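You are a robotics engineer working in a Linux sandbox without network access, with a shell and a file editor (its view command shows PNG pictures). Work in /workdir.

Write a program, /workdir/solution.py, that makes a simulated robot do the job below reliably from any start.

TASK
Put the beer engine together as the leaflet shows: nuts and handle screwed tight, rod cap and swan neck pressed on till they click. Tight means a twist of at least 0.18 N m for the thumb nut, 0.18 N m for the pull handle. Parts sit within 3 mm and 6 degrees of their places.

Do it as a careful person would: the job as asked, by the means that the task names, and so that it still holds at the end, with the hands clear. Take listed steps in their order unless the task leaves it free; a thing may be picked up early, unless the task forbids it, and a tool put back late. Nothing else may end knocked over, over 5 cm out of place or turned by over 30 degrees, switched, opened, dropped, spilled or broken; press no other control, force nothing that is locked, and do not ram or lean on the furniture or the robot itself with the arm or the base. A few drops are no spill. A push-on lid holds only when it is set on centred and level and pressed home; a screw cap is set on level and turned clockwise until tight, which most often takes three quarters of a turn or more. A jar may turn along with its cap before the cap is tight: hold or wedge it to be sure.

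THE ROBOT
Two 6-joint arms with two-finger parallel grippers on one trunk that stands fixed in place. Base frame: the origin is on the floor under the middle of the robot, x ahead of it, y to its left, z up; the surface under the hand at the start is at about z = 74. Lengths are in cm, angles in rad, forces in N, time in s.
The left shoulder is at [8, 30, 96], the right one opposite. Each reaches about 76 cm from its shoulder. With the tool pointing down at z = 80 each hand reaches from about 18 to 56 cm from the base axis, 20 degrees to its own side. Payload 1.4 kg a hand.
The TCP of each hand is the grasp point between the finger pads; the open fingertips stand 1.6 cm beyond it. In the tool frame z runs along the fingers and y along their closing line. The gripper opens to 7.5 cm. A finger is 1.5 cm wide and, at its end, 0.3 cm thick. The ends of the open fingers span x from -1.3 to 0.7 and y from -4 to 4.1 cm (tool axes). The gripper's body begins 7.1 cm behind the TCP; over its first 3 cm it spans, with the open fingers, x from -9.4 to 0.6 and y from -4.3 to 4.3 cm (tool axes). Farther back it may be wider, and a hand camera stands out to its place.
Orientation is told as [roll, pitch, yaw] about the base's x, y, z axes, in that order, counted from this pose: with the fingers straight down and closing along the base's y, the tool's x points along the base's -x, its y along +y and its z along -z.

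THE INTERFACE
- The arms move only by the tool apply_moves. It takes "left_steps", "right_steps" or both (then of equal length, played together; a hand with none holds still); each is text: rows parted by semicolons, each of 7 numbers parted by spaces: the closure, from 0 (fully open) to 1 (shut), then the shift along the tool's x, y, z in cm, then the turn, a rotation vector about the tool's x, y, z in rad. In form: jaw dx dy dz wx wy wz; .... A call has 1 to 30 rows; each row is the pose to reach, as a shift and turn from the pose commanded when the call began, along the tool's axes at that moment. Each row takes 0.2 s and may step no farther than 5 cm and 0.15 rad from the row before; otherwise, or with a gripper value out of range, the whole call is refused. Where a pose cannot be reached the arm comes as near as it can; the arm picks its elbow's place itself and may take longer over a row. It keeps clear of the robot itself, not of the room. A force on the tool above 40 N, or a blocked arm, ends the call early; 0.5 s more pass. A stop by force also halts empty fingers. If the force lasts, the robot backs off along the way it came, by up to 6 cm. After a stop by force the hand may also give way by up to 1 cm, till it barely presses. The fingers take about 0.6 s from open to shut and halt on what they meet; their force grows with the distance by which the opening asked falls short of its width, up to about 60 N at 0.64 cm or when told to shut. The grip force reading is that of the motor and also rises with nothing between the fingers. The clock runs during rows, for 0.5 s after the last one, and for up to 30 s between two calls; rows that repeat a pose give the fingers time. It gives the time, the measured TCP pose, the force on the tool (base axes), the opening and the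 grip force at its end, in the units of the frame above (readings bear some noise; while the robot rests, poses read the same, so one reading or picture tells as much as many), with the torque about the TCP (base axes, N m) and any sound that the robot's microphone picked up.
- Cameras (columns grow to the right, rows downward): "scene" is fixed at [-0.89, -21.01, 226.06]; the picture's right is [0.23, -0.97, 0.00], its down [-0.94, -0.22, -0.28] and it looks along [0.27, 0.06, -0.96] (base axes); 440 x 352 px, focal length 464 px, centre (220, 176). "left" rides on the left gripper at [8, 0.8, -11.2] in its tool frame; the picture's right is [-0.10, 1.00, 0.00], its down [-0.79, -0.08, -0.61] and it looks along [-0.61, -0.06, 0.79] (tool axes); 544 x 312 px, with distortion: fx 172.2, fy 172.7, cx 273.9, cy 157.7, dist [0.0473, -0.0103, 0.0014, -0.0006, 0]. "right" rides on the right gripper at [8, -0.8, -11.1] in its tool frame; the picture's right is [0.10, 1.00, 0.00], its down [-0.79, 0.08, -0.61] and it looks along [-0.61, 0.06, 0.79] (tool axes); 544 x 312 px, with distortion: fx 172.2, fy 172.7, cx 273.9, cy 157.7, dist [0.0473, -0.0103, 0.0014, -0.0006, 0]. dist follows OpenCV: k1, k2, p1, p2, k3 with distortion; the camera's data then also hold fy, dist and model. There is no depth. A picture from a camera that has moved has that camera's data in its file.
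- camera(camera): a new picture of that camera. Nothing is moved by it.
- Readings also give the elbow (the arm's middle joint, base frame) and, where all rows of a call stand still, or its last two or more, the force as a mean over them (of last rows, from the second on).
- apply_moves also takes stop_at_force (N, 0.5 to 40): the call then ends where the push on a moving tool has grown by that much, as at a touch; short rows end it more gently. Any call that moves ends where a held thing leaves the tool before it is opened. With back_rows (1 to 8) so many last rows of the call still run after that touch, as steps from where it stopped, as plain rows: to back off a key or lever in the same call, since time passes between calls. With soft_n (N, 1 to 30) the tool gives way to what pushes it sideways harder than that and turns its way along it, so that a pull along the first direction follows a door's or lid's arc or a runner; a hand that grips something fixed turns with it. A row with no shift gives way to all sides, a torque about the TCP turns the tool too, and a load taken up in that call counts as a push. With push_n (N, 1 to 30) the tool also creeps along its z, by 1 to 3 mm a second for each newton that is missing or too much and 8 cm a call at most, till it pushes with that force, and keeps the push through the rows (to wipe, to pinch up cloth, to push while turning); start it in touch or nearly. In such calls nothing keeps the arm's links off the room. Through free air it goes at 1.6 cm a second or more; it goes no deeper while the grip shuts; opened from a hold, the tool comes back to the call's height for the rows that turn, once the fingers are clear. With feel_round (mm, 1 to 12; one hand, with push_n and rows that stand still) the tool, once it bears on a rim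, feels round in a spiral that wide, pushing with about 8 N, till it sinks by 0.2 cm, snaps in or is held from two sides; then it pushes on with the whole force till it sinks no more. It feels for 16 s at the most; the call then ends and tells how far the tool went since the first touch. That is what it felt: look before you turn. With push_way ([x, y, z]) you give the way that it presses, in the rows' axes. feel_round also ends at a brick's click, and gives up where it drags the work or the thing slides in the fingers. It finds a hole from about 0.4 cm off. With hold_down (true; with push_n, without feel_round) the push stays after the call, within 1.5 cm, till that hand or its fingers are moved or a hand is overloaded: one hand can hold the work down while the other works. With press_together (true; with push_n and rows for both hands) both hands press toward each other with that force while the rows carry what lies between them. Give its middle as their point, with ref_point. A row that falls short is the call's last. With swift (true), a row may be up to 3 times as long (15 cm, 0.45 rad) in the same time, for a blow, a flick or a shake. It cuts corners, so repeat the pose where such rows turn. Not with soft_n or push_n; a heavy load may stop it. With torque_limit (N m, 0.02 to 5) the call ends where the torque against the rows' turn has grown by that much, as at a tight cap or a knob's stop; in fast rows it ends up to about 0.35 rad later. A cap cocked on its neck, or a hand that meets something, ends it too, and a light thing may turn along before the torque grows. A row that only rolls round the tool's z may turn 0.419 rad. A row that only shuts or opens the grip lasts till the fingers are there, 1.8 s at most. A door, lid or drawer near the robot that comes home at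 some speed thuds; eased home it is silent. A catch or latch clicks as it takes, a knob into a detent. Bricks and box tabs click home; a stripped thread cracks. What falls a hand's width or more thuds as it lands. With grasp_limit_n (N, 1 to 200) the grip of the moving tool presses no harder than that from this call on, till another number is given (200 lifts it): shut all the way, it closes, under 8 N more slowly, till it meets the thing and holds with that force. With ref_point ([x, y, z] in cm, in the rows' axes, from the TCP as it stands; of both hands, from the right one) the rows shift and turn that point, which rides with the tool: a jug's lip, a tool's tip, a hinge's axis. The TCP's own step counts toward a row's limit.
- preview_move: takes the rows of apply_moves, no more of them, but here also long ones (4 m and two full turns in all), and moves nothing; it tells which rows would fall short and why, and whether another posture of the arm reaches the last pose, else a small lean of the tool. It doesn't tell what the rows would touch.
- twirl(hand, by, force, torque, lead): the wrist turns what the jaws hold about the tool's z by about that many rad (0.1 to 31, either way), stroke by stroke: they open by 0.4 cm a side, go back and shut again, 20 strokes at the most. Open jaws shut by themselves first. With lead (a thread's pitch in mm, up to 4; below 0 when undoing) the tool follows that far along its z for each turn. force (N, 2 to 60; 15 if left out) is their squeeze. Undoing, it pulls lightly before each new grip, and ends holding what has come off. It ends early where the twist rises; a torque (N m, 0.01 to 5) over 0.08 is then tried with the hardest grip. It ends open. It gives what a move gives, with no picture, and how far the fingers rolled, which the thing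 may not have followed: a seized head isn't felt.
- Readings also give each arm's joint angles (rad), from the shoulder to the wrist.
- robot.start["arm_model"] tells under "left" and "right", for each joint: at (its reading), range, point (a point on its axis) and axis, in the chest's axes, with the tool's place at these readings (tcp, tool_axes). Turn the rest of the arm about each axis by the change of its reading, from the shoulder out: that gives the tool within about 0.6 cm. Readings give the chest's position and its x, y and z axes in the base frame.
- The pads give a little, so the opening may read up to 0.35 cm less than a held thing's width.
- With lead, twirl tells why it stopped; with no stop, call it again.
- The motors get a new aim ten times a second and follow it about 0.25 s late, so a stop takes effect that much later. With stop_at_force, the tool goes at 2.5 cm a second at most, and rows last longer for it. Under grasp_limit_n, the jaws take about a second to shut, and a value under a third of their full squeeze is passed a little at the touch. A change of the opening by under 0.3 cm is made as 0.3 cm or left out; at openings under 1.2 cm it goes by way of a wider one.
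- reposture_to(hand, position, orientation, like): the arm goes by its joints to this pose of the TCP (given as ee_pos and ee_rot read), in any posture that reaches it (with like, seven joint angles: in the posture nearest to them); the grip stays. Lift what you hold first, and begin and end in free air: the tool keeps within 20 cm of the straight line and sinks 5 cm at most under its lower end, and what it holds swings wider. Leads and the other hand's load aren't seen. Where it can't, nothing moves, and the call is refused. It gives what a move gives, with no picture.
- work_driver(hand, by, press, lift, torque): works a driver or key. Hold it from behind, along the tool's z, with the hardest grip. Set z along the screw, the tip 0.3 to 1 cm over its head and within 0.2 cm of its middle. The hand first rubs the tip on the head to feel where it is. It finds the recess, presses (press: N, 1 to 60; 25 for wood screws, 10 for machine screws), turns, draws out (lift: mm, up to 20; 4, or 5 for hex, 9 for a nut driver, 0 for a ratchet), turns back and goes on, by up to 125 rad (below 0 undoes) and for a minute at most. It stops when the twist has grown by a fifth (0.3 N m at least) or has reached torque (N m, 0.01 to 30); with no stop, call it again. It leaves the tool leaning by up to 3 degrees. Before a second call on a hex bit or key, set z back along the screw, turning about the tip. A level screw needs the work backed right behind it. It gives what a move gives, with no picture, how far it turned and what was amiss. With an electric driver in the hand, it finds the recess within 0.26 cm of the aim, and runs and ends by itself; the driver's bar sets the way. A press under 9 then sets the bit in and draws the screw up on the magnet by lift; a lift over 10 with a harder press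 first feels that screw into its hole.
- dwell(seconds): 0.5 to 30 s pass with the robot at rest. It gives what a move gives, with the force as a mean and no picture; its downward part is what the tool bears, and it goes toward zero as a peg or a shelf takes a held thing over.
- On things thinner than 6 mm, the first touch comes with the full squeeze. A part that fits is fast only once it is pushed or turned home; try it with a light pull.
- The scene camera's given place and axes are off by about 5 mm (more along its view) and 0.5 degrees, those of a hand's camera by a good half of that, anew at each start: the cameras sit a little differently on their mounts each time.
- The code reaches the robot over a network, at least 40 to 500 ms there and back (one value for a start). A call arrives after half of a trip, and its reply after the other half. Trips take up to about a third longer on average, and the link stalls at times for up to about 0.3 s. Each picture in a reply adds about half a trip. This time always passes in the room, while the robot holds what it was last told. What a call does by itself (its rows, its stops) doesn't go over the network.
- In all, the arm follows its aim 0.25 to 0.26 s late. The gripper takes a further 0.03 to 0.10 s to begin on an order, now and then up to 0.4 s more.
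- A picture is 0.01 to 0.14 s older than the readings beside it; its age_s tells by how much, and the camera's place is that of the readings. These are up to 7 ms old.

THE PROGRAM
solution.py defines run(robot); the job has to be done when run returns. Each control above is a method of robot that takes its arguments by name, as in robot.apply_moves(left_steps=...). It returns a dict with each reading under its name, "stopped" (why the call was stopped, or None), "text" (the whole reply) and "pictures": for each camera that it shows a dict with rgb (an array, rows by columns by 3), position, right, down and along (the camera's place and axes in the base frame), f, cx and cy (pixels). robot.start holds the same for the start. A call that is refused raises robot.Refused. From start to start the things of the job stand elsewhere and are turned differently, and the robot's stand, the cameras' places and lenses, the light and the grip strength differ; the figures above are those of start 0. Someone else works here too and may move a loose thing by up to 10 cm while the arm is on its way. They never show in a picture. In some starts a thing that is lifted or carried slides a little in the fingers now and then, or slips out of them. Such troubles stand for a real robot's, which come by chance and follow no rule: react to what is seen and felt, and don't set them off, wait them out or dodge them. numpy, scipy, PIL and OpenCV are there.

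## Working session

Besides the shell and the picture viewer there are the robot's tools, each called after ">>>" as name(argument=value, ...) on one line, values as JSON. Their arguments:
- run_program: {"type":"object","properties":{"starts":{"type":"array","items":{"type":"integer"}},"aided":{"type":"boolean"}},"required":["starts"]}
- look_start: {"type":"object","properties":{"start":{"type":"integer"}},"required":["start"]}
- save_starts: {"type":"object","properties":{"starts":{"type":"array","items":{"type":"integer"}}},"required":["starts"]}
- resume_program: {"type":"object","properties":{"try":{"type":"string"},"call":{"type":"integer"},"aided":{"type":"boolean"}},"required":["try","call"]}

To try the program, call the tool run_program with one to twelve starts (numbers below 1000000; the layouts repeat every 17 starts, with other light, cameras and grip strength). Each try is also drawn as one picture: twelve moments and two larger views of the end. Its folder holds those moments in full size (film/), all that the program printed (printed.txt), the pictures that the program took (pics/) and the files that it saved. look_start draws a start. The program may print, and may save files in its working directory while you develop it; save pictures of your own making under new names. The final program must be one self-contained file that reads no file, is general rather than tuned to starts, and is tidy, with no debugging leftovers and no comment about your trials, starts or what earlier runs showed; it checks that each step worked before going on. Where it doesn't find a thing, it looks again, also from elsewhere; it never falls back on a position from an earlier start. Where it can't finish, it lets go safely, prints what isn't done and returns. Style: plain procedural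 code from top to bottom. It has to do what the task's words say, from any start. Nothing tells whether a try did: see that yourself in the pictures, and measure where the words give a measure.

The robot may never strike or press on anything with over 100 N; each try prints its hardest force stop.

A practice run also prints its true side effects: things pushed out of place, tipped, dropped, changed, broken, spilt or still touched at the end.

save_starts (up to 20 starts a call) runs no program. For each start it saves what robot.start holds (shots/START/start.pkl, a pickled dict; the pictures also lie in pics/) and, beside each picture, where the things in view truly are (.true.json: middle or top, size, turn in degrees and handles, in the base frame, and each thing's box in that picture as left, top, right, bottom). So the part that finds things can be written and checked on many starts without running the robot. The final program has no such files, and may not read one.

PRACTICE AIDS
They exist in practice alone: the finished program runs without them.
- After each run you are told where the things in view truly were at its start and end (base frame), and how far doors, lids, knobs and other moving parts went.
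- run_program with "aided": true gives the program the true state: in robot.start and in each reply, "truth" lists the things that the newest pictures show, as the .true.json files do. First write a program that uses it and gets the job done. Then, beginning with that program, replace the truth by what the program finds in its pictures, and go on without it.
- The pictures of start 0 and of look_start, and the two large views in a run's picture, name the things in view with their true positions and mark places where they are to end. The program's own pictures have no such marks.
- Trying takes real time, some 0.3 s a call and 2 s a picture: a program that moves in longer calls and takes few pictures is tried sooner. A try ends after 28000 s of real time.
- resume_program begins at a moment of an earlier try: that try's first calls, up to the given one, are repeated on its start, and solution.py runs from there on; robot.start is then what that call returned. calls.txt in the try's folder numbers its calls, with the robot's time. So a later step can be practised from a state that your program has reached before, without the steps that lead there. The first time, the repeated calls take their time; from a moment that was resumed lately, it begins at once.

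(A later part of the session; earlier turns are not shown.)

```bash
cd /workdir; cat src/00_head.py src/10_shapes.py src/30_vision.py
```

```text
"""Assembles the beer engine of the leaflet with two arms and their hand cameras.

Lengths are in cm, poses are 4 x 4 matrices, and "the engine frame" has its origin on the
table under the boss, x toward the post and y away from the name plate.
"""
from types import SimpleNamespace

import cv2
import numpy as np
from scipy.sparse.csgraph import dijkstra
from scipy.spatial.transform import Rotation

TABLE = 74.0
DEG = np.pi / 180
EX, EY, EZ = np.eye(3)


# ---------------------------------------------------------------- poses

def turn(vector):
    """Rotation matrices of one or many rotation vectors."""
    return Rotation.from_rotvec(vector).as_matrix()


def pose(place=(0, 0, 0), axes=np.eye(3)):
    """One or many poses from places and rotation matrices."""
    place, axes = np.asarray(place, float), np.asarray(axes, float)
    out = np.zeros(np.broadcast_shapes(place.shape[:-1], axes.shape[:-2]) + (4, 4))
    out[..., :3, :3], out[..., :3, 3], out[..., 3, 3] = axes, place, 1
    return out


def shift(x=0.0, y=0.0, z=0.0):
    return pose((x, y, z))


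def spin(axis, angle):
    """One or many poses that only turn about an axis through the origin."""
    return pose(axes=turn(np.multiply.outer(angle, axis)))


def inverse(T):
    axes = np.swapaxes(T[..., :3, :3], -1, -2)
    return pose(-(axes @ T[..., :3, 3:])[..., 0], axes)


def carry(T, points):
    """Points (n x 3) taken through one or many poses."""
    return np.asarray(points) @ np.swapaxes(T[..., :3, :3], -1, -2) + T[..., None, :3, 3]


def twist(step):
    """The pose of a shift and a rotation vector, given as six numbers."""
    step = np.asarray(step, float)
    return pose(step[..., :3], turn(step[..., 3:]))


def untwist(T):
    return np.concatenate([T[..., :3, 3], Rotation.from_matrix(T[..., :3, :3]).as_rotvec()], -1)


def between(A, B, share):
    """Poses on the straight way from A to B."""
    return A @ twist(np.multiply.outer(share, untwist(inverse(A) @ B)))


def unit(v):
    return v / (np.linalg.norm(v, axis=-1, keepdims=True) + 1e-12)


def length(v):
    return np.linalg.norm(v, axis=-1)


def upright_to(direction):
    """The shortest rotation that takes z to the direction."""
    axis = np.cross(EZ, unit(direction))
    angle = np.arctan2(length(axis), unit(direction)[2])
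    return turn(angle * (unit(axis) if length(axis) > 1e-9 else EX))


def heading(T):
    return np.arctan2(T[1, 0], T[0, 0])


def wrap(angle):
    return (angle + np.pi) % (2 * np.pi) - np.pi


# ---------------------------------------------------------------- solids

def box(x0, x1, y0, y1, z0, z1, colour, at=np.eye(4)):
    low, high = np.array([x0, y0, z0], float), np.array([x1, y1, z1], float)
    return [SimpleNamespace(round=False, T=at @ pose((low + high) / 2), size=abs(high - low) / 2, bore=0,
                            colour=colour, rims=(1, 1))]


def disc(radius, z0, z1, colour, at=np.eye(4), bore=0, top=None, rims=(1, 1)):
    """A cylinder, tube or cone along the z of the frame; rims tells which ends show an edge."""
    return [SimpleNamespace(round=True, T=at @ shift(z=(z0 + z1) / 2), bore=bore, colour=colour, rims=rims,
                            size=np.array([radius, radius if top is None else top, (z1 - z0) / 2]))]


def lathe(profile, colour):
    """A smooth body of revolution through (radius, z) pairs."""
    return [solid for (r0, z0), (r1, z1) in zip(profile, profile[1:])
            for solid in disc(r0, z0, z1, colour, top=r1, rims=(0, 0))]


def pipe(points, radius, colour):
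    points = np.array(points, float)
    return [solid for a, b in zip(points, points[1:])
            for solid in disc(radius, 0, length(b - a), colour, pose(a, upright_to(b - a)), rims=(0, 0))]


def circle(radius, at, stretch=1.0):
    """The edge of a hole or of an oval, as places and tangents."""
    a = stations(2 * np.pi * radius, 12) * 2 * np.pi
    places = radius * np.stack([np.cos(a), stretch * np.sin(a), 0 * a], 1)
    tangents = unit(np.stack([-np.sin(a), stretch * np.cos(a), 0 * a], 1))
    return np.hstack([carry(at, places), tangents @ at[:3, :3].T])


def line(a, b):
    a, b = np.array(a, float), np.array(b, float)
    places = a + np.outer(stations(length(b - a), 1), b - a)
    return np.hstack([places, np.tile(unit(b - a), (len(places), 1))])


def stations(span, least):
    """Evenly spread shares of a span, a few millimetres apart."""
    n = max(least, int(round(span / (0.2 + span / 70))))
    return (np.arange(n) + 0.5) / n


def solid_edges(s):
    if s.round:
        return [circle(r, s.T @ shift(z=side * s.size[2]))
                for side, outer, shown in zip((-1, 1), s.size, s.rims) if shown for r in (outer, s.bore) if r]
    corners = np.array([(x, y, z) for x in (-1, 1) for y in (-1, 1) for z in (-1, 1)])
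    world = carry(s.T, corners * s.size)
    return [line(world[i], world[j]) for i in range(8) for j in range(i) if i ^ j in (1, 2, 4)]


def solid_flanks(s):
    """Stations along the axis of a round solid: place, axis, radius and taper."""
    share = stations(2 * s.size[2], 1)
    places = carry(s.T, np.outer(2 * share - 1, EZ) * s.size[2])
    radii = s.size[0] + share * (s.size[1] - s.size[0])
    taper = (s.size[1] - s.size[0]) / (2 * s.size[2])
    return np.column_stack([places, np.tile(s.T[:3, 2], (len(share), 1)), radii, 0 * share + taper])


def shape(solids, marks=(), unseen=()):
    """A body made of solids. Marks are further edges; unseen solids fill space but show no edge."""
    edges = [e for s in solids for e in solid_edges(s)] + list(marks)
    flanks = [solid_flanks(s) for s in solids if s.round]
    every = list(solids) + list(unseen)
    return SimpleNamespace(
        edges=np.vstack(edges + [np.zeros((0, 6))]), flanks=np.vstack(flanks + [np.zeros((0, 8))]),
        T=np.array([s.T for s in every]), size=np.array([s.size for s in every]),
        bore=np.array([s.bore for s in every], float), round=np.array([s.round for s in every]),
        colour=np.array([s.colour for s in every]))


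def gather(placed):
    """The solids of several (shape, pose) pairs as one body without edges."""
    body = {k: np.concatenate([getattr(s, k) for s, _ in placed]) for k in ("size", "bore", "round", "colour")}
    return SimpleNamespace(T=np.concatenate([T @ s.T for s, T in placed]), **body)


def merge(placed):
    """Several (shape, pose) pairs as one shape."""
    body = gather(placed)
    body.edges, body.flanks = (np.vstack([np.hstack([carry(T, rows[:, :3]), rows[:, 3:6] @ T[:3, :3].T, rows[:, 6:]])
                                          for rows, T in ((getattr(s, k), T) for s, T in placed)]) for k in ("edges", "flanks"))
    return body


def subset(body, keep):
    return SimpleNamespace(**{k: getattr(body, k)[keep] for k in ("T", "size", "bore", "round", "colour")})


def distances(body, points):
    """Signed distance of each point (n x 3) from each solid, as solids x n."""
    q = np.abs((points.astype("f4") - body.T[:, None, :3, 3].astype("f4")) @ body.T[:, :3, :3].astype("f4"))
    size, is_round = body.size.astype("f4")[:, None], body.round[:, None]
    radial = np.hypot(q[..., 0], q[..., 1])
    bore = np.where(body.bore > 0, body.bore, -99).astype("f4")[:, None]
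    a = np.where(is_round, radial - size[..., :2].max(-1), q[..., 0] - size[..., 0])
    b = np.where(is_round, bore - radial, q[..., 1] - size[..., 1])
    c = q[..., 2] - size[..., 2]
    outside = np.sqrt(np.maximum(a, 0) ** 2 + np.maximum(b, 0) ** 2 + np.maximum(c, 0) ** 2)
    return outside + np.minimum(np.maximum(np.maximum(a, b), c), 0)


def gaps(body, centres, radii, most=2.5):
    """For each set of balls (sets x balls x 3), the least distance from the solids, up to most."""
    flat = centres.reshape(-1, 3).astype("f4")
    radii = np.broadcast_to(radii, centres.shape[:-1]).ravel().astype("f4")
    least, columns, reach = np.full(len(flat), most, "f4"), flat.T.copy(), radii + np.float32(most)
    half = np.where(body.round[:, None], np.maximum(body.size, body.size[:, [1, 0, 2]]), body.size)
    half, middle = (np.abs(body.T[:, :3, :3]) @ half[..., None])[..., 0].astype("f4"), body.T[:, :3, 3].astype("f4")
    low, high = (columns - reach).min(1, initial=1e3), (columns + reach).max(1, initial=-1e3)
    for i in np.flatnonzero(np.all((middle + half > low) & (middle - half < high), 1)):
        near = np.flatnonzero(np.abs(columns[2] - middle[i, 2]) - reach < half[i, 2])
        for axis in (1, 0):
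            near = near[np.abs(columns[axis, near] - middle[i, axis]) - reach[near] < half[i, axis]]
        if len(near):
            least[near] = np.minimum(least[near], distances(subset(body, [i]), flat[near])[0] - radii[near])
    return least.reshape(centres.shape[:-1]).min(-1)


def first_hits(body, eye, targets, swell=0.0):
    """For each solid, the share of the way from the eye at which each sight line enters it."""
    axes = body.T[:, :3, :3]
    o = ((eye - body.T[:, None, :3, 3]) @ axes).astype("f4")
    d = ((targets - eye) @ axes).astype("f4") + np.float32(1e-7)
    size, is_round = np.maximum(body.size + swell, 1e-3).astype("f4")[:, None], body.round[:, None]
    middle, half = -o / d, size / np.abs(d)
    near, far = middle - half, middle + half
    a = d[..., 0] ** 2 + d[..., 1] ** 2
    closest = -(o[..., 0] * d[..., 0] + o[..., 1] * d[..., 1]) / a
    miss = (o[..., 0] * d[..., 1] - o[..., 1] * d[..., 0]) ** 2 / a
    outer = np.sqrt(np.maximum(size[..., :2].min(-1) ** 2 - miss, 0) / a)
    inner = np.sqrt(np.maximum(np.maximum(body.bore - swell, 0)[:, None] ** 2 * (body.bore > 0)[:, None] - miss, 0) / a)
    enter = np.maximum(np.where(is_round, closest - outer, np.maximum(near[..., 0], near[..., 1])), near[..., 2])
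    leave = np.minimum(np.where(is_round, closest + outer, np.minimum(far[..., 0], far[..., 1])), far[..., 2])
    enter = np.where(np.abs(enter - closest) < inner, closest + inner, enter)
    return np.where((enter < leave) & (enter > 0), enter, np.inf)


def outline(body, eye):
    """Edge and silhouette points of a shape with their tangents, for an eye in the shape's frame."""
    centre, axis, radius, taper = np.split(body.flanks, [3, 6, 7], 1)
    view = eye - centre
    along = np.sum(view * axis, 1, keepdims=True)
    across = view - along * axis
    cos = np.clip((radius + taper * along) / (length(across)[:, None] + 1e-9), -1, 1)
    rows = [body.edges]
    for side in (-1, 1):
        out = cos * unit(across) + side * np.sqrt(1 - cos ** 2) * np.cross(axis, unit(across))
        rows.append(np.hstack([centre + radius * out, unit(axis + taper * out)]))
    real = np.concatenate([np.ones(len(body.edges), bool), np.tile(np.abs(cos[:, 0]) < 0.97, 2)])
    rows = np.vstack(rows)
    return rows[:, :3], rows[:, 3:], real


# ---------------------------------------------------------------- pictures

def prepare(picture):
    """A picture with its lens, its told pose and its colour gradients."""
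    rgb = cv2.GaussianBlur(picture["rgb"].astype("f4"), (0, 0), 0.7)
    tone = 16 * np.sqrt(rgb + 8)
    gx = cv2.Scharr(tone, -1, 1, 0, scale=1 / 32)
    gy = cv2.Scharr(tone, -1, 0, 1, scale=1 / 32)
    xx, xy, yy = (gx * gx).sum(2), (gx * gy).sum(2), (gy * gy).sum(2)
    grain = float(np.percentile(xx + yy, 35))
    slant = np.dstack([xx - yy, 2 * xy]) / (xx + yy + 8 * grain + 3)[..., None]
    axes = Rotation.from_matrix(np.stack([picture[k] for k in ("right", "down", "along")], 1)).as_matrix()
    return SimpleNamespace(
        rgb=rgb, gx=gx, gy=gy, grain=grain, slant=slant, size=np.array(rgb.shape[1::-1]),
        T=pose(picture["position"], axes), focal=np.array([picture["f"], picture.get("fy", picture["f"])]),
        centre=np.array([picture["cx"], picture["cy"]]) - 0.5, dist=np.array(picture.get("dist", np.zeros(5))))


def lens(view, local):
    """Pixels of points given in the camera's frame; points out of sight land far outside."""
    z = np.maximum(local[..., 2], 1e-3)
    x, y = local[..., 0] / z, local[..., 1] / z
    r = x * x + y * y
    k1, k2, p1, p2, k3 = view.dist
    gain = 1 + r * (k1 + r * (k2 + r * k3))
    bent = np.stack([x * gain + 2 * p1 * x * y + p2 * (r + 2 * x * x),
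                     y * gain + p1 * (r + 2 * y * y) + 2 * p2 * x * y], -1)
    return np.where((r < 3.6)[..., None], bent * view.focal + view.centre, -999)


def project(view, points):
    return lens(view, (points - view.T[:3, 3]) @ view.T[:3, :3])


def inside(view, pixels, border=2):
    return np.all((pixels >= border) & (pixels <= view.size - 1 - border), -1)


def sample(image, pixels):
    """Image values at pixels given as rows x columns x 2."""
    return cv2.remap(image, pixels.astype("f4"), None, cv2.INTER_LINEAR)


def seen_edges(view, body, T, cover=None):
    """The edge points of a shape that this view shows: index, place, pixel and normal in the picture."""
    eye = view.T[:3, 3]
    points, tangents, real = outline(body, carry(inverse(T), [eye])[0])
    points, tangents = carry(T, points), tangents @ T[:3, :3].T
    pixels = project(view, points)
    run = project(view, points + 0.02 * tangents) - pixels
    depth = length(points - eye)
    keep = np.flatnonzero(real & inside(view, pixels, 3) & (length(run) * depth > 0.006 * view.focal[0]))
    if len(keep):
        hits = first_hits(gather([(body, T)]), eye, points[keep], -0.02).min(0)
        if cover is not None:
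            hits = np.minimum(hits, first_hits(cover, eye, points[keep], 0.1).min(0) + 0.25 / depth[keep])
        keep = keep[hits > 1 - 0.03 / depth[keep]]
    return keep, points[keep], pixels[keep], unit(run[keep]) @ np.array([[0, 1], [-1, 0]])


def find_edges(view, pixels, normals, reach):
    """Looks along each normal for the picture's edge; gives its offset in pixels and a weight."""
    offsets = np.arange(-np.ceil(2 * reach) - 1, np.ceil(2 * reach) + 2) / 2
    tangents = normals @ np.array([[0, 1], [-1, 0]])
    spots = pixels[:, None] + offsets[:, None] * normals[:, None]
    gx, gy = (sum(sample(g, spots + s * tangents[:, None]) for s in (-1, 0, 1)) / 3 for g in (view.gx, view.gy))
    across = np.sum((gx * normals[:, :1, None] + gy * normals[:, 1:, None]) ** 2, 2)
    along = np.sum((gx * tangents[:, :1, None] + gy * tangents[:, 1:, None]) ** 2, 2)
    power = np.sqrt(across)
    left, middle, right = power[:, :-2], power[:, 1:-1], power[:, 2:]
    clear = (np.maximum(across - 3 * along, 0) / (across + 5 * view.grain + 3))[:, 1:-1]
    merit = clear * ((middle >= left) & (middle > right)) * middle ** 0.3 * np.exp(-(offsets[1:-1] / reach) ** 2)
    pick = np.arange(len(pixels)), merit.argmax(1)
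    curve = np.minimum(left - 2 * middle + right, -1e-6)[pick]
    found = offsets[1:-1][pick[1]] + np.clip(0.25 * (left - right)[pick] / curve, -0.25, 0.25)
    return found, clear[pick] * (merit[pick] > 0)


def pixel_slopes(view, points, pixels, frame):
    """How the pixels move with a shift and turn of the points in the frame's axes (n x 2 x 6)."""
    axes = frame[:3, :3].T
    moves = np.concatenate([np.broadcast_to(axes[:, None], (3,) + points.shape),
                            np.cross(axes[:, None], points - frame[:3, 3])])
    return np.moveaxis(project(view, points + 1e-4 * moves) - pixels, 0, -1) / 1e-4


def agreement(view, pixels, normals, blur=0.0):
    """How well the picture's edges run across the normals at these pixels, from -1 to 1 each."""
    field = cv2.GaussianBlur(view.slant, (0, 0), blur) if blur else view.slant
    doubled = np.stack([normals[..., 0] ** 2 - normals[..., 1] ** 2, 2 * normals[..., 0] * normals[..., 1]], -1)
    return np.sum(sample(field, pixels) * doubled, -1)


def moved(T, frame, step):
    """A pose after a shift and turn that are given in the frame."""
    return frame @ twist(step) @ inverse(frame) @ T


def refine(pairs, frame, start, reaches):
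    """Moves shapes onto the edges of pictures by robust least squares.

    Each pair is a view, the solids that may hide things in it, a shape, its pose and its play. The
    unknowns x have a standard normal prior, and move the shape against that view by play @ x in the frame.
    """
    x = np.array(start, float)
    for reach in reaches:
        rows = [np.zeros((0, len(x) + 3))]
        for number, (view, cover, body, T, play) in enumerate(pairs):
            _, points, pixels, normals = seen_edges(view, body, moved(T, frame, play @ x), cover)
            if len(points):
                slope = pixel_slopes(view, points, pixels, frame @ pose((play @ x)[:3]))
                rows.append(np.column_stack([np.einsum("ni,nij->nj", normals, slope) @ play,
                                             *find_edges(view, pixels, normals, reach), [number] * len(points)]))
        rows = np.vstack(rows)
        A, (offsets, clear, owner), step = rows[:, :-3], rows[:, -3:].T, 0 * x
        for scale in (0.7 * reach, 0.45 * reach, 0.3 * reach):
            weights = 0.6 * clear / (1 + ((offsets - A @ step) / scale) ** 2) ** 2 / max(1, reach / 2) ** 2
            known = A.T @ (A * weights[:, None]) + np.eye(len(x))
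            step = np.linalg.solve(known, A.T @ (weights * offsets) - x)
        x += step
    support = np.bincount(owner.astype(int), clear * np.exp(-((offsets - A @ step) / 0.9) ** 2), len(pairs))
    counts = np.bincount(owner.astype(int), minlength=len(pairs))
    return SimpleNamespace(x=x, doubt=np.linalg.inv(known), counts=counts, scores=support / (counts + 8),
                           count=counts.sum(), score=support.sum() / (counts.sum() + 8))


def ray_play(view, body, T, frame):
    """A shift along the sight line that stands for the doubt about how large a shape looks."""
    way = carry(T, [body.edges[:, :3].mean(0)])[0] - view.T[:3, 3]
    return np.r_[0.07 * way @ frame[:3, :3] / np.ptp(body.edges[:, :3], axis=0).max(), 0, 0, 0]


def fit(sights, body, T, frame, play, tries=3, loose=False):
    """Searches the prior's range for the pose that suits the (view, cover) pairs best and refines it.

    A loose fit does not trust the shape's apparent size. The result holds the play that is left.
    """
    play = np.diag(play)[:, np.array(play) > 0] if np.ndim(play) == 1 else play
    n, seen = play.shape[1], []
    for view, cover in sights:
        _, points, pixels, normals = seen_edges(view, body, T, cover)
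        thin = slice(None, None, len(points) // 250 + 1)
        if len(points):
            seen.append((view, points[thin], normals[thin],
                         pixel_slopes(view, points[thin], pixels[thin], frame) @ play))
    starts = [np.zeros(n)]
    sway = max([np.median(length(np.einsum("ni,nij->nj", normals, slope))) for _, _, normals, slope in seen] + [0])
    if sway > 0.8 and tries > 1:
        chance = np.random.default_rng(0)
        crowd = chance.normal(0, 1.2, (900, n))
        for blur, scatter in ((min(sway / 4, 3), 0.4), (min(sway / 8, 2), 0.2), (0.7, 0)):
            moves = moved(np.eye(4), frame, crowd @ play.T)
            merit = np.hstack([agreement(view, project(view, carry(moves, points)), normals, blur)
                               for view, points, normals, _ in seen]).mean(1)
            best = crowd[np.argsort(-merit * np.exp(-0.01 * np.sum(crowd ** 2, 1)))[:60]]
            crowd = np.vstack([best, np.repeat(best, 12, 0) + chance.normal(0, scatter, (720, n))])
        for x in best:
            apart = [np.sqrt(np.mean((seen[0][3] @ (x - other)) ** 2)) for other in starts[1:]]
            if len(starts) < tries and min(apart + [9]) > 1.5:
                starts.append(x)
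    pairs = [(view, cover, body, T, np.hstack([play, np.outer(ray_play(view, body, T, frame), loose * own)]))
             for (view, cover), own in zip(sights, np.eye(len(sights)))]
    found = max((refine(pairs, frame, np.r_[x, np.zeros(len(sights))], (4, 2.5, 1.6)) for x in starts),
                key=lambda f: f.score * np.exp(-0.01 * f.x @ f.x))
    found = refine(pairs, frame, found.x, (1.6, 1.4))
    found.T, found.play = moved(T, frame, play @ found.x[:n]), play @ np.linalg.cholesky(found.doubt[:n, :n])
    return found
```

```bash
cd /workdir; cat src/20_arm.py src/40_models.py src/50_hand.py
```

```text
# ---------------------------------------------------------------- the arms' kinematics

SIDE = {"left": 1, "right": -1}
UPPER, FORE, WRIST, HAND, CRANK, ELBOW = 26.4, 25.226, 7.4, 16.62, 4.4, 0.24
DOWN = np.diag([-1.0, 1, -1])
JOINT_AXES = (EZ, EY, EY, EY, -EX, EZ)


def joints(hand, T):
    """Joint angles for one or many tool poses, all counted as on the right arm; NaN out of reach."""
    x, y, z = T[..., :3, 0], T[..., :3, 1], T[..., :3, 2]
    wrist = T[..., :3, 3] - CRANK * x - HAND * z - (6, 30 * SIDE[hand], 96)
    swing = np.arctan2(wrist[..., 1], wrist[..., 0])
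    outward = np.stack([np.cos(swing), np.sin(swing), 0 * swing], -1)
    dip = np.arctan2(np.sum(z * outward, -1), z[..., 2]) % (2 * np.pi)
    lean = np.arcsin(np.clip(np.sum(z * np.cross(EZ, outward), -1), -1, 1))
    far, high = length(wrist[..., :2]) - 2 - WRIST * np.sin(dip), wrist[..., 2] - WRIST * np.cos(dip)
    cos = (far ** 2 + high ** 2 - UPPER ** 2 - FORE ** 2) / (2 * UPPER * FORE)
    bend = np.arccos(np.where(np.abs(cos) <= 1, cos, np.nan))
    lift = np.arctan2(far, high) - np.arctan2(FORE * np.sin(bend), UPPER + FORE * cos)
    below = outward * np.cos(dip)[..., None] - np.multiply.outer(np.sin(dip), EZ)
    roll = np.arctan2(-np.sum(y * below, -1), np.sum(x * below, -1))
    return np.stack([swing, lift, bend + ELBOW, dip - lift - bend - ELBOW, lean, roll], -1)


def links(hand, q):
    """The frames after each joint, and last the tool's, for one or many sets of joint angles."""
    forearm = FORE * np.array([-np.sin(ELBOW), 0, np.cos(ELBOW)])
    offsets = [(6, 30 * SIDE[hand], 96), (2, 0, 0), (0, 0, UPPER), forearm, (0, 0, WRIST), (0, 0, 0)]
    frames, T = [], np.eye(4)
    for offset, axis, angle in zip(offsets, JOINT_AXES, np.moveaxis(q, -1, 0)):
        T = T @ pose(offset) @ spin(axis, angle)
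        frames.append(T)
    return frames + [T @ shift(CRANK, 0, HAND)]


# ---------------------------------------------------------------- the things of the job

WHITE, RED, BLUE, GREEN, BRASS, BLACK, STEEL, GLASS, WOOD, MAROON = range(10)
SIDEWAYS = spin(EX, 90 * DEG)
ROUND = spin(EZ, np.arange(72) * 5 * DEG)
POST, STUD, OUTLET, TRAY = 8.55, 4.33, -4.57, -11.35


def loop(corners):
    return [line(a, b) for a, b in zip(corners, corners[1:] + corners[:1])]


def base_shape():
    post = shift(POST)
    solids = (box(-17.45, 12.48, -5.91, 5.91, 0, 2.07, MAROON) + disc(2.25, 2.07, 3.52, STEEL, bore=0.6)
              + box(-2.51, 2.51, -2.27, 2.27, 2.07, 2.93, BRASS, post)
              + box(-2.15, 2.15, -1.87, 1.87, 2.93, 13.4, BLACK, post)
              + box(-19.77, -17.45, -1.09, 1.09, 0, 0.2, BRASS) + box(12.48, 14.8, -1.09, 1.09, 0, 0.2, BRASS))
    marks = loop([(0, -5.96, 0.29), (6.5, -5.96, 0.29), (6.5, -5.96, 1.57), (0, -5.96, 1.57)])
    for side in (-1, 1):
        solids += disc(0.3, 2.07, 12.65, STEEL, shift(y=side * STUD))
        solids += box(-1.98, 1.98, side * 1.29, side * 1.98, 13.4, 15.91, BRASS, post)
        marks += [circle(0.49, shift(POST, side * y, 14.74) @ SIDEWAYS) for y in (1.29, 1.98)]
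        for end in (-1, 1):
            corner = shift(TRAY + end * 5.15, side * 2.91)
            solids += box(0, end * 0.3, side * 0.3, -side * 1.37, 2.07, 2.69, BRASS, corner)
            solids += box(0, -end * 1.37, 0, side * 0.3, 2.07, 2.69, BRASS, corner)
    return shape(solids, marks)


def head_shape():
    solids = (box(-2.79, 2.79, -5.5, 5.5, 0.4, 1.5, BLACK) + box(-3.7, -2.79, -1.08, 1.08, 0.4, 1.5, BLACK)
              + disc(2.25, 0, 0.4, BLACK, rims=(1, 0)) + disc(1.19, 0.42, 2.58, BRASS, shift(OUTLET), bore=0.6))
    holes = [circle(0.76, shift(z=1.5))] + [circle(0.36, shift(0, side * STUD, 1.5)) for side in (-1, 1)]
    return shape(solids, holes)


def rocker_shape():
    solids = (box(-2.15, 2.15, -1.2, 1.2, 0, 2.35, STEEL) + box(-9.75, -2.15, -0.98, 0.98, 0, 0.88, STEEL)
              + box(-0.73, 0.73, -0.73, 0.73, 2.35, 3.49, STEEL) + disc(0.27, 3.49, 5.13, STEEL))
    holes = [circle(0.46, shift(0, side * 1.2, 1.33) @ SIDEWAYS) for side in (-1, 1)]
    return shape(solids, holes + [circle(0.39, shift(-POST, 0, 0.88))])


def neck_shape():
    bow = [(3.26 * np.cos(a) - 3.26, 0, 12.82 + 3.26 * np.sin(a)) for a in np.linspace(0, np.pi, 11)]
    return shape(disc(0.87, 1.57, 3.42, STEEL) + pipe([(0, 0, 3.42)] + bow + [(-6.52, 0, 9.5)], 0.44, STEEL)
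                 + disc(0.76, 8.12, 9.5, WHITE, shift(-6.52)) + disc(0.51, 0, 1.57, STEEL))


def clip_shape():
    rims = [circle(r, shift(0, y, 4.45) @ SIDEWAYS, 1.14) for r, y in ((3.46, -2.85), (3.46, -3.19), (3.2, -3.22))]
    square = loop([(-0.81, -0.81, 1.13), (0.81, -0.81, 1.13), (0.81, 0.81, 1.13), (-0.81, 0.81, 1.13)])
    oval = [s for z, r in ((3.75, 3.2), (4.45, 3.43), (5.15, 3.2))
            for y0, y1, colour in ((2.85, 3.1, BRASS), (3.1, 3.19, GREEN))
            for s in disc(r, y0, y1, colour, shift(z=z) @ SIDEWAYS)]
    return shape(disc(1.5, 0, 1.13, BRASS) + box(-1, 1, -3.19, -1.1, 0, 1.13, BRASS), rims + square, oval)


def handle_shape():
    grip = [(1.13, 4.0), (1.09, 6.2), (1.46, 9.8), (1.82, 13.5), (1.41, 16.5)]
    knob = [(0.6, 17.45), (0.88, 18.15), (0.7, 18.7), (0.3, 19.0)]
    return shape(disc(1.48, 0, 2.05, BRASS, top=1.65) + disc(1.65, 2.05, 2.68, BRASS, top=1.18, rims=(0, 1))
                 + disc(1.18, 2.68, 4.0, BRASS, top=1.34, rims=(0, 1)) + lathe(grip, BLACK)
                 + disc(1.43, 16.5, 16.9, BRASS) + lathe(knob, BRASS))


def board_shape():
    rails = [s for x in (-8.2, -5) for s in box(x - 0.3, x + 0.3, -3.4, 3.4, 2, 2.78, WOOD)]
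    return shape(box(-11, 11, -6, 6, 0, 2, WOOD) + rails + box(0, 3, 0.7, 1.5, 2, 2.37, WOOD))


def tipped(*angles):
    """The directions that point up in a round part that is tipped by these degrees."""
    return [np.array([np.sin(a * DEG), 0, np.cos(a * DEG)]) for a in angles]


def on_axis(*heights):
    return [(0, 0, z) for z in heights]


def model(body, sites, ups, spins=ROUND, squeeze=40, weight=0):
    """A kind of part.

    Sites are the places to grip it: closing line, width, worth and points. Ups are the directions
    that may point up when it lies on the table. Spins are the turns that leave it looking the same.
    """
    rests = pose(axes=[upright_to(up).T for up in ups])
    sides = outline(body, np.array([0, 1e3, 0]))[0]
    rests[:, 2, 3] = -carry(rests, sides)[..., 2].min(1)
    return SimpleNamespace(shape=body, sites=sites, rests=rests, spins=spins, squeeze=squeeze, weight=weight, grips={},
                           middle=(sides.min(0) + sides.max(0)) / 2, span=np.ptp(sides, axis=0))


KINDS = {
    "sealing ring": model(
        shape(disc(2.9, 0, 0.5, RED, bore=2.37)),
        [(EY, 0.53, 1, [(0, y, z) for y in (-2.635, 2.635) for z in (0.55, 0.7, 0.85)])], tipped(0), squeeze=15),
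    "inlet poppet": model(
        shape(disc(0.57, 0, 1.17, WHITE) + disc(1.4, 1.17, 1.52, WHITE) + disc(0.64, 1.52, 2.65, WHITE)),
        [(EY, 1.28, 1, on_axis(2.3, 2.55, 2.8)), (EY, 2.8, 0.4, on_axis(1.3, 1.6, 2)), (EY, 1.12, 0.8, on_axis(0, 0.4))],
        tipped(0, 54, 124, 180), squeeze=25),
    "pump cylinder": model(
        shape(disc(2.72, 0, 7.5, GLASS, bore=2.33)),
        [(EY, 5.44, 1, on_axis(1, 2.5, 4, 5, 6, 6.8))], tipped(0, 90), squeeze=25),
    "piston": model(
        shape(disc(2.25, 0, 1.77, WHITE) + disc(2.25, 1.77, 2.15, BLACK) + disc(2.25, 2.15, 2.5, WHITE)
              + disc(0.48, 2.5, 9.69, STEEL) + disc(0.33, 9.69, 12, STEEL)),
        [(EY, 0.96, 1, on_axis(4.5, 6, 7.5, 8.5)), (EY, 0.66, 0.7, on_axis(11.2))], tipped(0, 101)),
    "cylinder head": model(
        head_shape(),
        [(EX, 5.58, 1, [(0, y, z) for y in (-4.2, -3.2, -2.4, 2.4, 3.2, 4.2) for z in (0.5, 0.9, 1.3)]),
         (EZ, 1.1, 0.6, [(x, y, 0.95) for x in (-2, 0, 2) for y in (-4.5, -3.3, 3.3, 4.5)])],
        [EZ, unit(np.array([-0.15, 0, -1])), -EX, EY, -EY], ROUND[:1], 55),
    "thumb nut": model(
        shape(disc(0.78, 0, 0.47, BRASS) + disc(1.3, 0.47, 1.58, BRASS, bore=0.28)),
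        [(EY, 2.6, 1, on_axis(0.3, 0.7, 1.0, 1.3, 1.6))], tipped(0, 90, 180)),
    "gland bush": model(
        shape(disc(0.7, 0, 0.98, BLUE, bore=0.52) + disc(1.2, 0.98, 2.19, BLUE, bore=0.52)),
        [(EY, 2.4, 1, on_axis(0.8, 1.2, 1.6, 2.0))], tipped(0, 90, 180)),
    "rocker arm": model(
        rocker_shape(),
        [(EX, 1.46, 0.8, on_axis(3.0, 3.5, 3.8)), (EX, 4.3, 1, on_axis(1.6, 2.0, 2.4)),
         (EY, 2.4, 1, on_axis(1.2, 1.8)), (EY, 1.96, 0.7, [(-3.8, 0, z) for z in (0.4, 1.0)]),
         (EZ, 0.88, 0.6, [(-3.8, y, 0.44) for y in (-0.3, 0.3)])],
        [EZ, EY, -EY], ROUND[:1], 55),
    "rod cap": model(
        shape(disc(0.92, 0, 1.45, RED) + disc(0.92, 1.45, 1.8, RED, top=0.36, rims=(0, 0))),
        [(EY, 1.84, 1, on_axis(0.4, 0.8, 1.1, 1.4))], tipped(0, 90, 160), squeeze=55),
    "pivot pin": model(
        shape(disc(0.39, 0, 4.35, STEEL) + disc(0.83, 4.35, 6.16, BRASS)),
        [(EY, 1.64, 1, on_axis(5.0, 5.4, 5.8)), (EY, 0.78, 0.4, on_axis(2.6))], tipped(90, 84, 180)),
    "drip catcher": model(
        shape(box(-5, 5, -2.8, 2.8, 0, 1.95, STEEL)),
        [(EY, 5.6, 1, [(x, 0, z) for x in (-3.5, -2, 0, 2, 3.5) for z in (1.3, 1.9)]),
         (EZ, 1.95, 0.6, [(x, y, 0.97) for x in (-3, 0, 3) for y in (-2, 2)])],
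        [EZ, EY, -EY], ROUND[::36], 30),
    "swan neck": model(
        neck_shape(), [(axis, 0.88, 1, on_axis(6, 8.5, 11)) for axis in ROUND[:36:3, :3, 0]], [EY, -EY], ROUND[:1], 55),
    "pump clip": model(
        clip_shape(),
        [(EY, 0.34, 1, [(x, -3.02, z) for x, z in ((0, 6.9), (-1.6, 6.3), (1.6, 6.3), (-2.2, 4.7), (2.2, 4.7))]),
         (EX, 6.86, 0.4, [(0, -3.02, 4.45)]), (EX, 3.0, 0.5, on_axis(0.6, 1.2))],
        [EZ, EY, unit(np.array([0, -0.85, -0.5]))], ROUND[:1]),
    "pull handle": model(
        handle_shape(), [(EY, 3.64, 1, on_axis(13.4)), (EY, 2.88, 0.6, on_axis(16.7)), (EY, 3.3, 0.6, on_axis(1.4))],
        tipped(0, 89), squeeze=55, weight=3.8),
}
FIRM = ("cylinder head", "thumb nut", "gland bush", "rocker arm", "rod cap", "pivot pin", "pump clip")
BASE = base_shape()
PEG_BOARD = board_shape()
PARTS_BLOCK = shape(box(-10, 10, -7.5, 7.5, 0, 2, WOOD))


# ---------------------------------------------------------------- the hands

OPEN = 7.5
LOWEST = np.array([-2.0, -1.53, 0.42, -1.53, -1.53, -2.05])
HIGHEST = np.array([2.0, 2.05, 3.0, 1.53, 1.53, 2.05])
LIMBS = {1: [(0, 0, z, 4.2) for z in (9, 15, 21, 26)],
         2: [(-4, 0, 2, 4)] + [(-6, 0, z, 3.8) for z in (6, 11, 16, 20.5, 24.5)],
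         3: [(0, 0, 3, 3.6), (0, 0, 7.4, 3.2), (-3.5, 0, 7.4, 3.3), (-7, 0, 7.4, 3.3)]}


def finger_section(z):
    """Front, back and thickness of a finger at this place along the tool's z."""
    levels = (-7, -5, -4, -2, -0.8, 1.55)
    return (np.interp(z, levels, (0.65, 0.65, 0.65, 0.65, 0.65, 0.47)),
            np.interp(z, levels, (-9.4, -5.5, -4.37, -3.1, -2.32, -0.59)),
            np.interp(z, levels, (2.3, 2.29, 1.86, 1.0, 0.61, 0.36)))


def finger_room(z):
    """Like finger_section, for the room that a finger needs, which is more than shows of it."""
    levels = (-6.3, -5.3, -4.7, -4, -3.25, -2.6, -1.6, 0.3, 1.55)
    return (np.interp(z, levels, (1.0, 1.0, 1.0, 0.9, 0.8, 0.8, 0.68, 0.65, 0.5)),
            np.interp(z, levels, (-9.4, -9.3, -7.8, -6.4, -5.2, -4.5, -3.5, -1.8, -0.7)),
            np.interp(z, levels, (2.5, 2.5, 2.45, 1.9, 1.7, 1.6, 0.85, 0.5, 0.36)))


def hand_balls(mount):
    """Balls that fill a hand, as x, y, z, radius and the side that they go to when the jaws open."""
    rows, z = [], 1.4
    while z > -6.3:
        front, back, thick = finger_room(z)
        r = thick / 2
        spots = np.linspace(back + 1.15 * r, front - r, int((front - back - thick) / (1.4 * r)) + 2)
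        rows += [(x, side * r, z, r, side) for x in spots for side in (-1, 1)]
        z -= 1.25 * r
    rows += [(x, y, -8.05, 1.85, 0) for x in np.linspace(-7.8, -0.7, 5) for y in np.linspace(-2.9, 2.9, 4)]
    rows += [(-4.4, 0, z, 3.3, 0) for z in (-12, -15, -18)]
    camera = mount[:3, 3] - 0.9 * mount[:3, 2]
    rows += [(*camera, 1.5, 0)] + [(*(camera + s * ((-2, 0, -13) - camera)), 0.8, 0) for s in (0.25, 0.45, 0.65)]
    return np.array(rows)


def hand_solids(width, mount):
    solids = box(-9.4, 0.65, -4.4, 4.4, -6, -10, BLACK) + disc(3, -20, -10, BLACK, shift(-4.4))
    levels = (1.6, 0.8, 0, -1, -2, -3, -4, -5, -6)
    for side in (-1, 1):
        for z0, z1 in zip(levels, levels[1:]):
            front, back, thick = finger_section(z1)
            solids += box(back, front, side * width / 2, side * (width / 2 + thick), z0, z1, BLACK)
    camera = mount @ shift(z=-1.2)
    return solids + box(-1.1, 1.1, -1.1, 1.1, -1, 1, BLACK, camera) + pipe([camera[:3, 3], (-2, 0, -13)], 0.5, BLACK)


def finger_shape(width):
    """The edges of the fingers that the hand's own camera sees."""
    marks = []
    for side in (-1, 1):
        outer = [(x, side * (width / 2 + thick), z) for x, thick, z in
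                 ((0.47, 0.36, 1.55), (0.65, 0.61, -0.8), (0.65, 1.0, -2), (0.65, 2.29, -5))]
        inner = [(x, side * (width / 2 + thick), z) for x, thick, z in
                 ((-4.37, 0, -4), (-2.47, 0, -1), (-0.59, 0, 1.55), (0.47, 0, 1.55), (0.74, 0.22, -5))]
        marks += [line(a, b) for chain in (outer, inner) for a, b in zip(chain, chain[1:])]
        marks.append(line((-1.2, side * width / 2, -5.89), (0.4, side * width / 2, -5.89)))
    return shape([], marks, box(-1, 0, -1, 1, -14, -13, BLACK))


def jaw_balls(arm, width):
    """The hand's balls in the tool's frame, for one or many openings."""
    return arm.balls[:, :3] + np.multiply.outer(np.asarray(width) / 2, arm.balls[:, 4:] * EY)


def limb_balls(arm, q):
    frames = links(arm.side, q)
    centres = [carry(arm.stand @ frames[k], np.array(rows)[:, :3]) for k, rows in LIMBS.items()]
    return np.concatenate(centres, -2), np.array([row[3] for rows in LIMBS.values() for row in rows])


def pad_points(deepest):
    """Points on a finger's inner face, from its tip back to this place along the tool's z."""
    return np.array([(x, 0, z) for z in np.arange(1.45, deepest, -0.12)
                     for x in np.arange(finger_section(z)[0] - 0.1, finger_section(z)[1] + 0.1, -0.12)])


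def grips(kind, arm):
    """The ways to hold a kind of part: tool poses in the part's frame, widths and worth."""
    if arm.side in kind.grips:
        return kind.grips[arm.side]
    pad = pad_points(-2)
    tilts = spin(EY, -np.r_[-180:20:10, 20:70:5, 70:180:10] * DEG) @ pose(axes=DOWN)
    hands = (tilts[:, None] @ pose([(0.2, 0, -0.7), (0.1, 0, -1.15)])).reshape(-1, 4, 4)
    found = []
    for closing, width, worth, points in kind.sites:
        frames = pose(axes=[upright_to(sign * closing) for sign in (1, -1)]) @ SIDEWAYS
        if closing[2] == 0:
            frames = spin(EZ, np.arctan2(-closing[0], closing[1]) + np.array([0, np.pi]))
        frames = frames[:1] if len(kind.spins) > 2 else frames
        G = (pose(points)[:, None, None] @ frames[:, None] @ hands).reshape(-1, 4, 4)
        G = G[gaps(kind.shape, carry(G, jaw_balls(arm, width + 0.3)), arm.balls[:, 3], 0.2) > 0.03]
        errors = pose([(x, 0, z) for x, z in ((-0.2, 0), (0.2, 0), (0, 0.2), (0.2, 0.2), (-0.2, 0.2))])
        fingers = carry(G[:, None] @ errors, jaw_balls(arm, width + 0.3)).reshape(-1, len(arm.balls), 3)
        safe = (gaps(kind.shape, fingers, arm.balls[:, 3], 0.2) > 0.03).reshape(len(G), len(errors))
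        worth, hold = worth * 0.7 ** np.sum(~safe, 1), np.ones(len(G))
        for side in (-1, 1):
            spots = carry(G, pad + side * width / 2 * EY)
            touch = gaps(kind.shape, spots.reshape(-1, 1, 3), 0, 0.1).reshape(len(G), len(pad)) < 0.025
            count = touch.sum(1) + 1e-6
            spread = touch @ np.sum(pad ** 2, 1) / count - np.sum((touch @ pad / count[:, None]) ** 2, 1)
            hold = np.minimum(hold, (count > 5) * np.sqrt(np.sqrt(np.abs(spread)) / 0.45))
        found.append((G[hold > 0], np.full(np.sum(hold > 0), width), (worth * hold)[hold > 0]))
    kind.grips[arm.side] = [np.concatenate(column) for column in zip(*found)]
    return kind.grips[arm.side]
```

```bash
cd /workdir; cat src/60_robot.py; cat src/75_calibrate.py src/78_survey.py
```

```text
# ---------------------------------------------------------------- the robot

STIFFNESS = np.array([350, 330, 300, 12, 12, 12])
world = SimpleNamespace()


class Trouble(Exception):
    """A step did not go as planned."""


def new_arm(side, start):
    """An arm's record. Its true joints are the read ones plus offsets, and its true base is the stand."""
    read = read_pose(start, side)
    told = inverse(read) @ prepare(start["pictures"][side]).T
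    return SimpleNamespace(side=side, read=read, home=read, aim=read, lag=np.zeros(6), jaw=0.0, width=OPEN, load=None,
                           synced=9, bearing=0, way_back=None, told=told, mount=told, offsets=np.zeros(6),
                           base=np.eye(4), stand=np.eye(4), balls=hand_balls(told))


def read_pose(reply, side):
    return pose(reply[side + "_ee_pos"], Rotation.from_euler("xyz", reply[side + "_ee_rot"]).as_matrix() @ DOWN)


def other(arm):
    return world.arms[arm.side == "left"]


def angles(arm, T):
    """The true joint angles that put the tool at true poses."""
    return joints(arm.side, inverse(arm.stand) @ T)


def tool_at(arm, q):
    return arm.stand @ links(arm.side, q)[-1]


def now(arm):
    """The true pose of the tool."""
    return tool_at(arm, joints(arm.side, arm.read) + arm.offsets)


def slack(arm, q):
    """How far true joint angles are from the ends of their ranges; negative out of reach."""
    q = q - arm.offsets
    return np.nan_to_num(np.minimum(q - LOWEST, HIGHEST - q).min(-1), nan=-1)


def miss(A, B):
    """The shift and turn, in base axes, that take the pose A to B."""
    return np.r_[B[:3, 3] - A[:3, 3], Rotation.from_matrix(B[:3, :3] @ A[:3, :3].T).as_rotvec()]


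def call(name, **arguments):
    try:
        reply = getattr(world.robot, name)(**arguments)
    except world.robot.Refused as refusal:
        raise Trouble(f"the robot refused: {refusal}")
    for arm in world.arms:
        if arm.side + "_ee_pos" in reply:
            arm.read, arm.width = read_pose(reply, arm.side), reply[arm.side + "_width"]
            arm.force, arm.torque = np.array(reply[arm.side + "_force"]), np.array(reply[arm.side + "_torque"])
    return reply


def play_rows(arm, aims, jaws=None, **options):
    """Runs the commanded pose through the aims, and the jaws through their closures if given; gives the last reply."""
    chain = np.concatenate([arm.aim[None], aims])
    steps = untwist(inverse(chain[:-1]) @ chain[1:])
    counts = np.maximum(length(steps[:, :3]) / 4.9, length(steps[:, 3:]) / 0.147).astype(int) + 1
    aims = np.concatenate([between(A, B, np.arange(1, n + 1) / n) for A, B, n in zip(chain, chain[1:], counts)])
    jaws = np.repeat(np.broadcast_to(arm.jaw if jaws is None else jaws, len(counts)), counts)
    for batch in np.array_split(np.arange(len(aims)), (len(aims) + 29) // 30):
        rows = np.column_stack([jaws[batch], untwist(inverse(arm.aim) @ aims[batch])])
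        text = "; ".join(" ".join(f"{v:.5f}" for v in row) for row in rows)
        reply = call("apply_moves", **{arm.side + "_steps": text}, **options)
        arm.aim, arm.jaw = aims[batch[-1]], jaws[batch[-1]]
        if reply["stopped"] or "out of reach" in reply["text"]:
            arm.aim, arm.lag, arm.synced = arm.read, np.zeros(6), 0
            if reply["stopped"] and not ("torque_limit" in options and "torque" in reply["stopped"]):
                raise Trouble(f"the {arm.side} arm {reply['stopped']}")
            break
    return reply


def wind_up(arm, q, force):
    """How far the soft joints must be told beyond their angles to give a force at the tool."""
    frames = links(arm.side, q)
    axes = np.stack([frame[:, :3, :3] @ axis for frame, axis in zip(frames, JOINT_AXES)], 1)
    levers = (frames[-1][:, None, :3, 3] - np.stack([frame[:, :3, 3] for frame in frames[:-1]], 1)) / 100
    return np.sum(axes * np.cross(levers, np.reshape(force, (-1, 1, 3))), -1) / STIFFNESS


def softness(arm, way):
    """How far the joints let the tool fall short for each newton that it pushes along the way."""
    q = angles(arm, now(arm))[None]
    return (tool_at(arm, q + wind_up(arm, q, way)) - tool_at(arm, q))[0, :3, 3] @ way


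def send(arm, poses, force=(0, 0, 0), **options):
    """Runs the tool through true poses, a row for each, bearing on what it touches with the force."""
    q = angles(arm, np.reshape(poses, (-1, 4, 4))) - arm.offsets
    if np.isnan(q).any():
        raise Trouble(f"the {arm.side} arm cannot reach")
    q += wind_up(arm, q, force + (arm.load.kind.weight if arm.load else 0) * EZ)
    arm.bearing = length(np.reshape(force, (-1, 3))[-1])
    aims = links(arm.side, q)[-1]
    return play_rows(arm, pose(aims[:, :3, 3] + arm.lag[:3], turn(arm.lag[3:]) @ aims[:, :3, :3]), **options)


def resync(arm):
    """With the tool at rest in free air, learns anew where the robot was told to go after a stop."""
    if arm.synced < 4:
        arm.synced += 1
        arm.aim = between(arm.aim, arm.read, 1 / arm.synced)


def straight(A, B, step):
    """Poses on the straight way from A to B, at most the step apart."""
    way = miss(A, B)
    n = int(max(length(way[:3]), 15 * length(way[3:])) / step) + 1
    return between(A, B, np.arange(1, n + 1) / n)


def glide(arm, T, step=1.5, **options):
    return send(arm, straight(now(arm), T, step), **options)


def learn_lag(arm, T, gain):
    """Notes by how much the tool came to rest off the pose, to make up for it in the moves that follow."""
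    most = np.repeat([1.2, 0.04], 3)
    arm.lag = np.clip(arm.lag + gain * miss(now(arm), T), -most, most)


def settle(arm, T, within=0.06, rounds=2):
    """Takes up the joints' friction and sag until the readings put the tool at the pose."""
    for _ in range(rounds):
        error = miss(now(arm), T)
        if length(error[:3]) < within and length(error[3:]) < within / 8:
            break
        learn_lag(arm, T, 0.7)
        send(arm, T)


def set_jaws(arm, width, **options):
    arm.jaw = float(np.clip(1 - width / OPEN, 0, 1))
    return play_rows(arm, arm.aim[None], **options)


def arm_body(arm, T=None):
    """The solids of a hand and of its arm, with the tool at T or where it stands."""
    T = now(arm) if T is None else T
    limbs = [s for c, r in zip(*limb_balls(arm, angles(arm, T))) for s in disc(r, -0.8 * r, 0.8 * r, BLACK, pose(c))]
    return [(shape([], unseen=hand_solids(arm.width, arm.mount)), T), (shape([], unseen=limbs), np.eye(4))]


def look(arm, picture=None):
    """A new picture of the hand's camera, at its calibrated place."""
    view = prepare(picture or call("camera", camera=arm.side)["pictures"][arm.side])
    arm.read = view.read = view.T @ inverse(arm.told)
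    view.arm, view.tool = arm, now(arm)
    view.T = view.tool @ arm.mount
    view.hands = arm_body(arm)[:1] + arm_body(other(arm))
    return view


# ---------------------------------------------------------------- calibration

ARM_DOUBT = np.r_[np.array([0.8, 0.8, 0.8, 3, 3, 3]) * DEG, 0.3, 0.3, 0.3, 0.05, 0.05, 0.05, 0.004, 0.004, 0.004]
ENGINE_DOUBT = np.array([1.5, 1.5, 0, 0, 0, 2.5 * DEG])
SIGHT_DOUBT = np.array([0.13, 0.13, 0.1, 0.005, 0.005, 0.005])
PROBES = np.vstack([np.zeros(36), 1e-3 * np.eye(36)])


def find_mount(arm, views):
    """Finds how a camera truly sits on its hand from the edges of the fingers."""
    sights = [(SimpleNamespace(**{**vars(view), "T": arm.told}), None) for view in views]
    found = fit(sights, finger_shape(OPEN), np.eye(4), arm.told, np.repeat([0.3, 0.005], 3), 4)
    arm.mount = arm.seen_mount = inverse(found.T) @ arm.told
    arm.balls = hand_balls(arm.mount)


def arm_errors(arm, x):
    """An arm's joint offsets, base and camera mount for one or many sets of standard normal numbers.

    The readings are close to the truth in the arm's home pose, which ties the base to the offsets.
    """
    own = x[..., 6:21] if arm.side == "left" else x[..., 21:]
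    offsets, base, mount = np.split(own * ARM_DOUBT, [6, 9], -1)
    home = links(arm.side, joints(arm.side, arm.home) + offsets)[-1]
    return offsets, pose(base + arm.home[:3, 3] - home[..., :3, 3]), arm.seen_mount @ twist(mount)


def engine_from(arm, read, x):
    """The engine's pose in the frame of a hand's camera, by the calibration numbers x."""
    offsets, base, mount = arm_errors(arm, x)
    tool = base @ links(arm.side, joints(arm.side, read) + offsets)[-1]
    return inverse(tool @ mount) @ world.guess @ twist(x[..., :6] * ENGINE_DOUBT)


def sight_engine(view):
    """Finds the engine in a view and notes where the camera was; gives the camera's true pose or None."""
    guesses = engine_from(view.arm, view.read, world.errors + PROBES)
    slope = untwist(inverse(guesses[0]) @ guesses[1:]).T / 1e-3
    play = np.linalg.cholesky(slope @ world.doubt @ slope.T + np.diag((1.3 * SIGHT_DOUBT) ** 2))
    T, (hiding, body) = view.T @ guesses[0], landmark(view)
    found = fit([(view, hiding)], body, T, T, play, 5)
    world.sightings.pop(view.read.tobytes(), None)
    if found.score < 0.3 or found.count < 120:
        return None
    world.sightings[view.read.tobytes()] = view.arm, view.read, inverse(found.T) @ view.T
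    return world.engine @ inverse(found.T) @ view.T


def calibrate():
    """Fits the engine's pose and the errors of both arms to all sightings of the engine."""
    for _ in range(3 if world.sightings else 0):
        errors = np.stack([untwist(camera @ engine_from(arm, read, world.errors + PROBES)) / SIGHT_DOUBT
                           for arm, read, camera in world.sightings.values()], 1)
        errors /= np.sqrt(1 + np.mean(errors[0] ** 2, 1, keepdims=True) / 4 * (len(world.sightings) > 4))
        errors = errors.reshape(len(PROBES), -1)
        A = (errors[1:] - errors[0]).T / 1e-3
        world.doubt = np.linalg.inv(A.T @ A + np.eye(36))
        world.errors = world.errors - world.doubt @ (A.T @ errors[0] + world.errors)
    engine = world.guess @ twist(world.errors[:6] * ENGINE_DOUBT)
    for part in world.things:
        if part.placed:
            part.T = engine @ inverse(world.engine) @ part.T
    world.engine = engine
    for arm in world.arms:
        arm.offsets, arm.base, arm.mount = arm_errors(arm, world.errors)
        arm.stand = arm.base


def engine_views(arm, count, ranges, heights):
    """Pictures of the engine with the wrist turned in many ways."""
    tools, eyes = viewpoints(arm, world.engine[:3, 3] + 6 * EZ, ranges, heights, obstacles(arm=arm), (-40, 0, 40))
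    q = angles(arm, tools) * (2, 1, 1, 1, 1, 0.7)
    near = 1 / length(eyes - world.engine[:3, 3]) ** 2
    chosen = [np.argmax(near / (1 + length(q - np.median(q, 0))))]
    while len(chosen) < count:
        chosen.append(np.argmax(near * length(q[:, None] - q[chosen]).min(1)))
    views = []
    while chosen:
        travel(arm, tools[chosen.pop(np.argmin(pace(tools[chosen], now(arm))))])
        views.append(look(arm))
    return views


# ---------------------------------------------------------------- surveying the table

def new_thing(name, body, T):
    """A thing on the table. A part comes free by its lift, and may lean by about so many radians."""
    return SimpleNamespace(name=name, shape=body, T=T, kind=KINDS.get(name), placed=False, lift=2.5 * EZ, lean=0.008,
                           failures=[], doubts=0)


UNSEEN = new_thing("unseen things", shape([], unseen=box(15, 100, -90, 90, TABLE, 96, GLASS)
                                          + box(66, 100, -90, 90, TABLE, 101, GLASS)), np.eye(4))


def table_views(arm):
    """Pictures of the arm's half of the table."""
    views = []
    for x, y in ((27, 44), (48, 46), (68, 44), (68, 12), (48, 14), (29, 12)):
        focus = np.array([x, SIDE[arm.side] * y, TABLE]) + world.chance.uniform(-2, 2, 3) * (1, 1, 0)
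        tools, eyes = viewpoints(arm, focus, (28, 32, 37, 44), (45, 60, 74, 88), obstacles(arm=arm))
        for best in np.argsort(length(eyes - focus) + 0.08 * pace(tools, now(arm)))[:24:6]:
            rows = route(arm, tools[best], OPEN)
            if rows is not None:
                arm.jaw = 0.0
                follow(arm, rows)
                views.append(look(arm))
                break
    return views


def survey(pictures_of):
    """Takes pictures with each arm in turn, keeping above anything that may stand on the table."""
    world.things.append(UNSEEN)
    try:
        views = [view for arm in world.arms if park(other(arm)) for view in pictures_of(arm)]
        park(world.arms[-1])
        return views
    finally:
        world.things = [thing for thing in world.things if thing is not UNSEEN]


def learn_from(views):
    """Calibrates the arms by views, and puts each view where it was truly taken from."""
    for view in views * 2:
        sight_engine(view)
        calibrate()
    for view in views:
        arm = view.arm
        view.tool = tool_at(arm, joints(arm.side, view.read) + arm.offsets)
        view.T, view.hands[0] = view.tool @ arm.mount, (view.hands[0][0], view.tool)
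        locate(view, CAMERA_PLAY)


def get_bearings():
    """Finds the engine, calibrates the arms by it, and finds all the other things."""
    for arm in world.arms:
        glide(arm, shift(z=max(102 - arm.read[2, 3], 0)) @ now(arm), 3)
    views = survey(table_views)
    for arm in world.arms:
        find_mount(arm, [view for view in views if view.arm is arm])
    world.engine = world.guess = find_engine(views, prepare(call("camera", camera="scene")["pictures"]["scene"]))
    views += survey(lambda arm: engine_views(arm, 4, (24, 30, 37), (30, 42, 55, 68)))
    learn_from(views)
    find_things(views)
    for arm in world.arms:
        park(other(arm))
        learn_from(engine_views(arm, 3, (22, 30, 40), (10, 20)))
```

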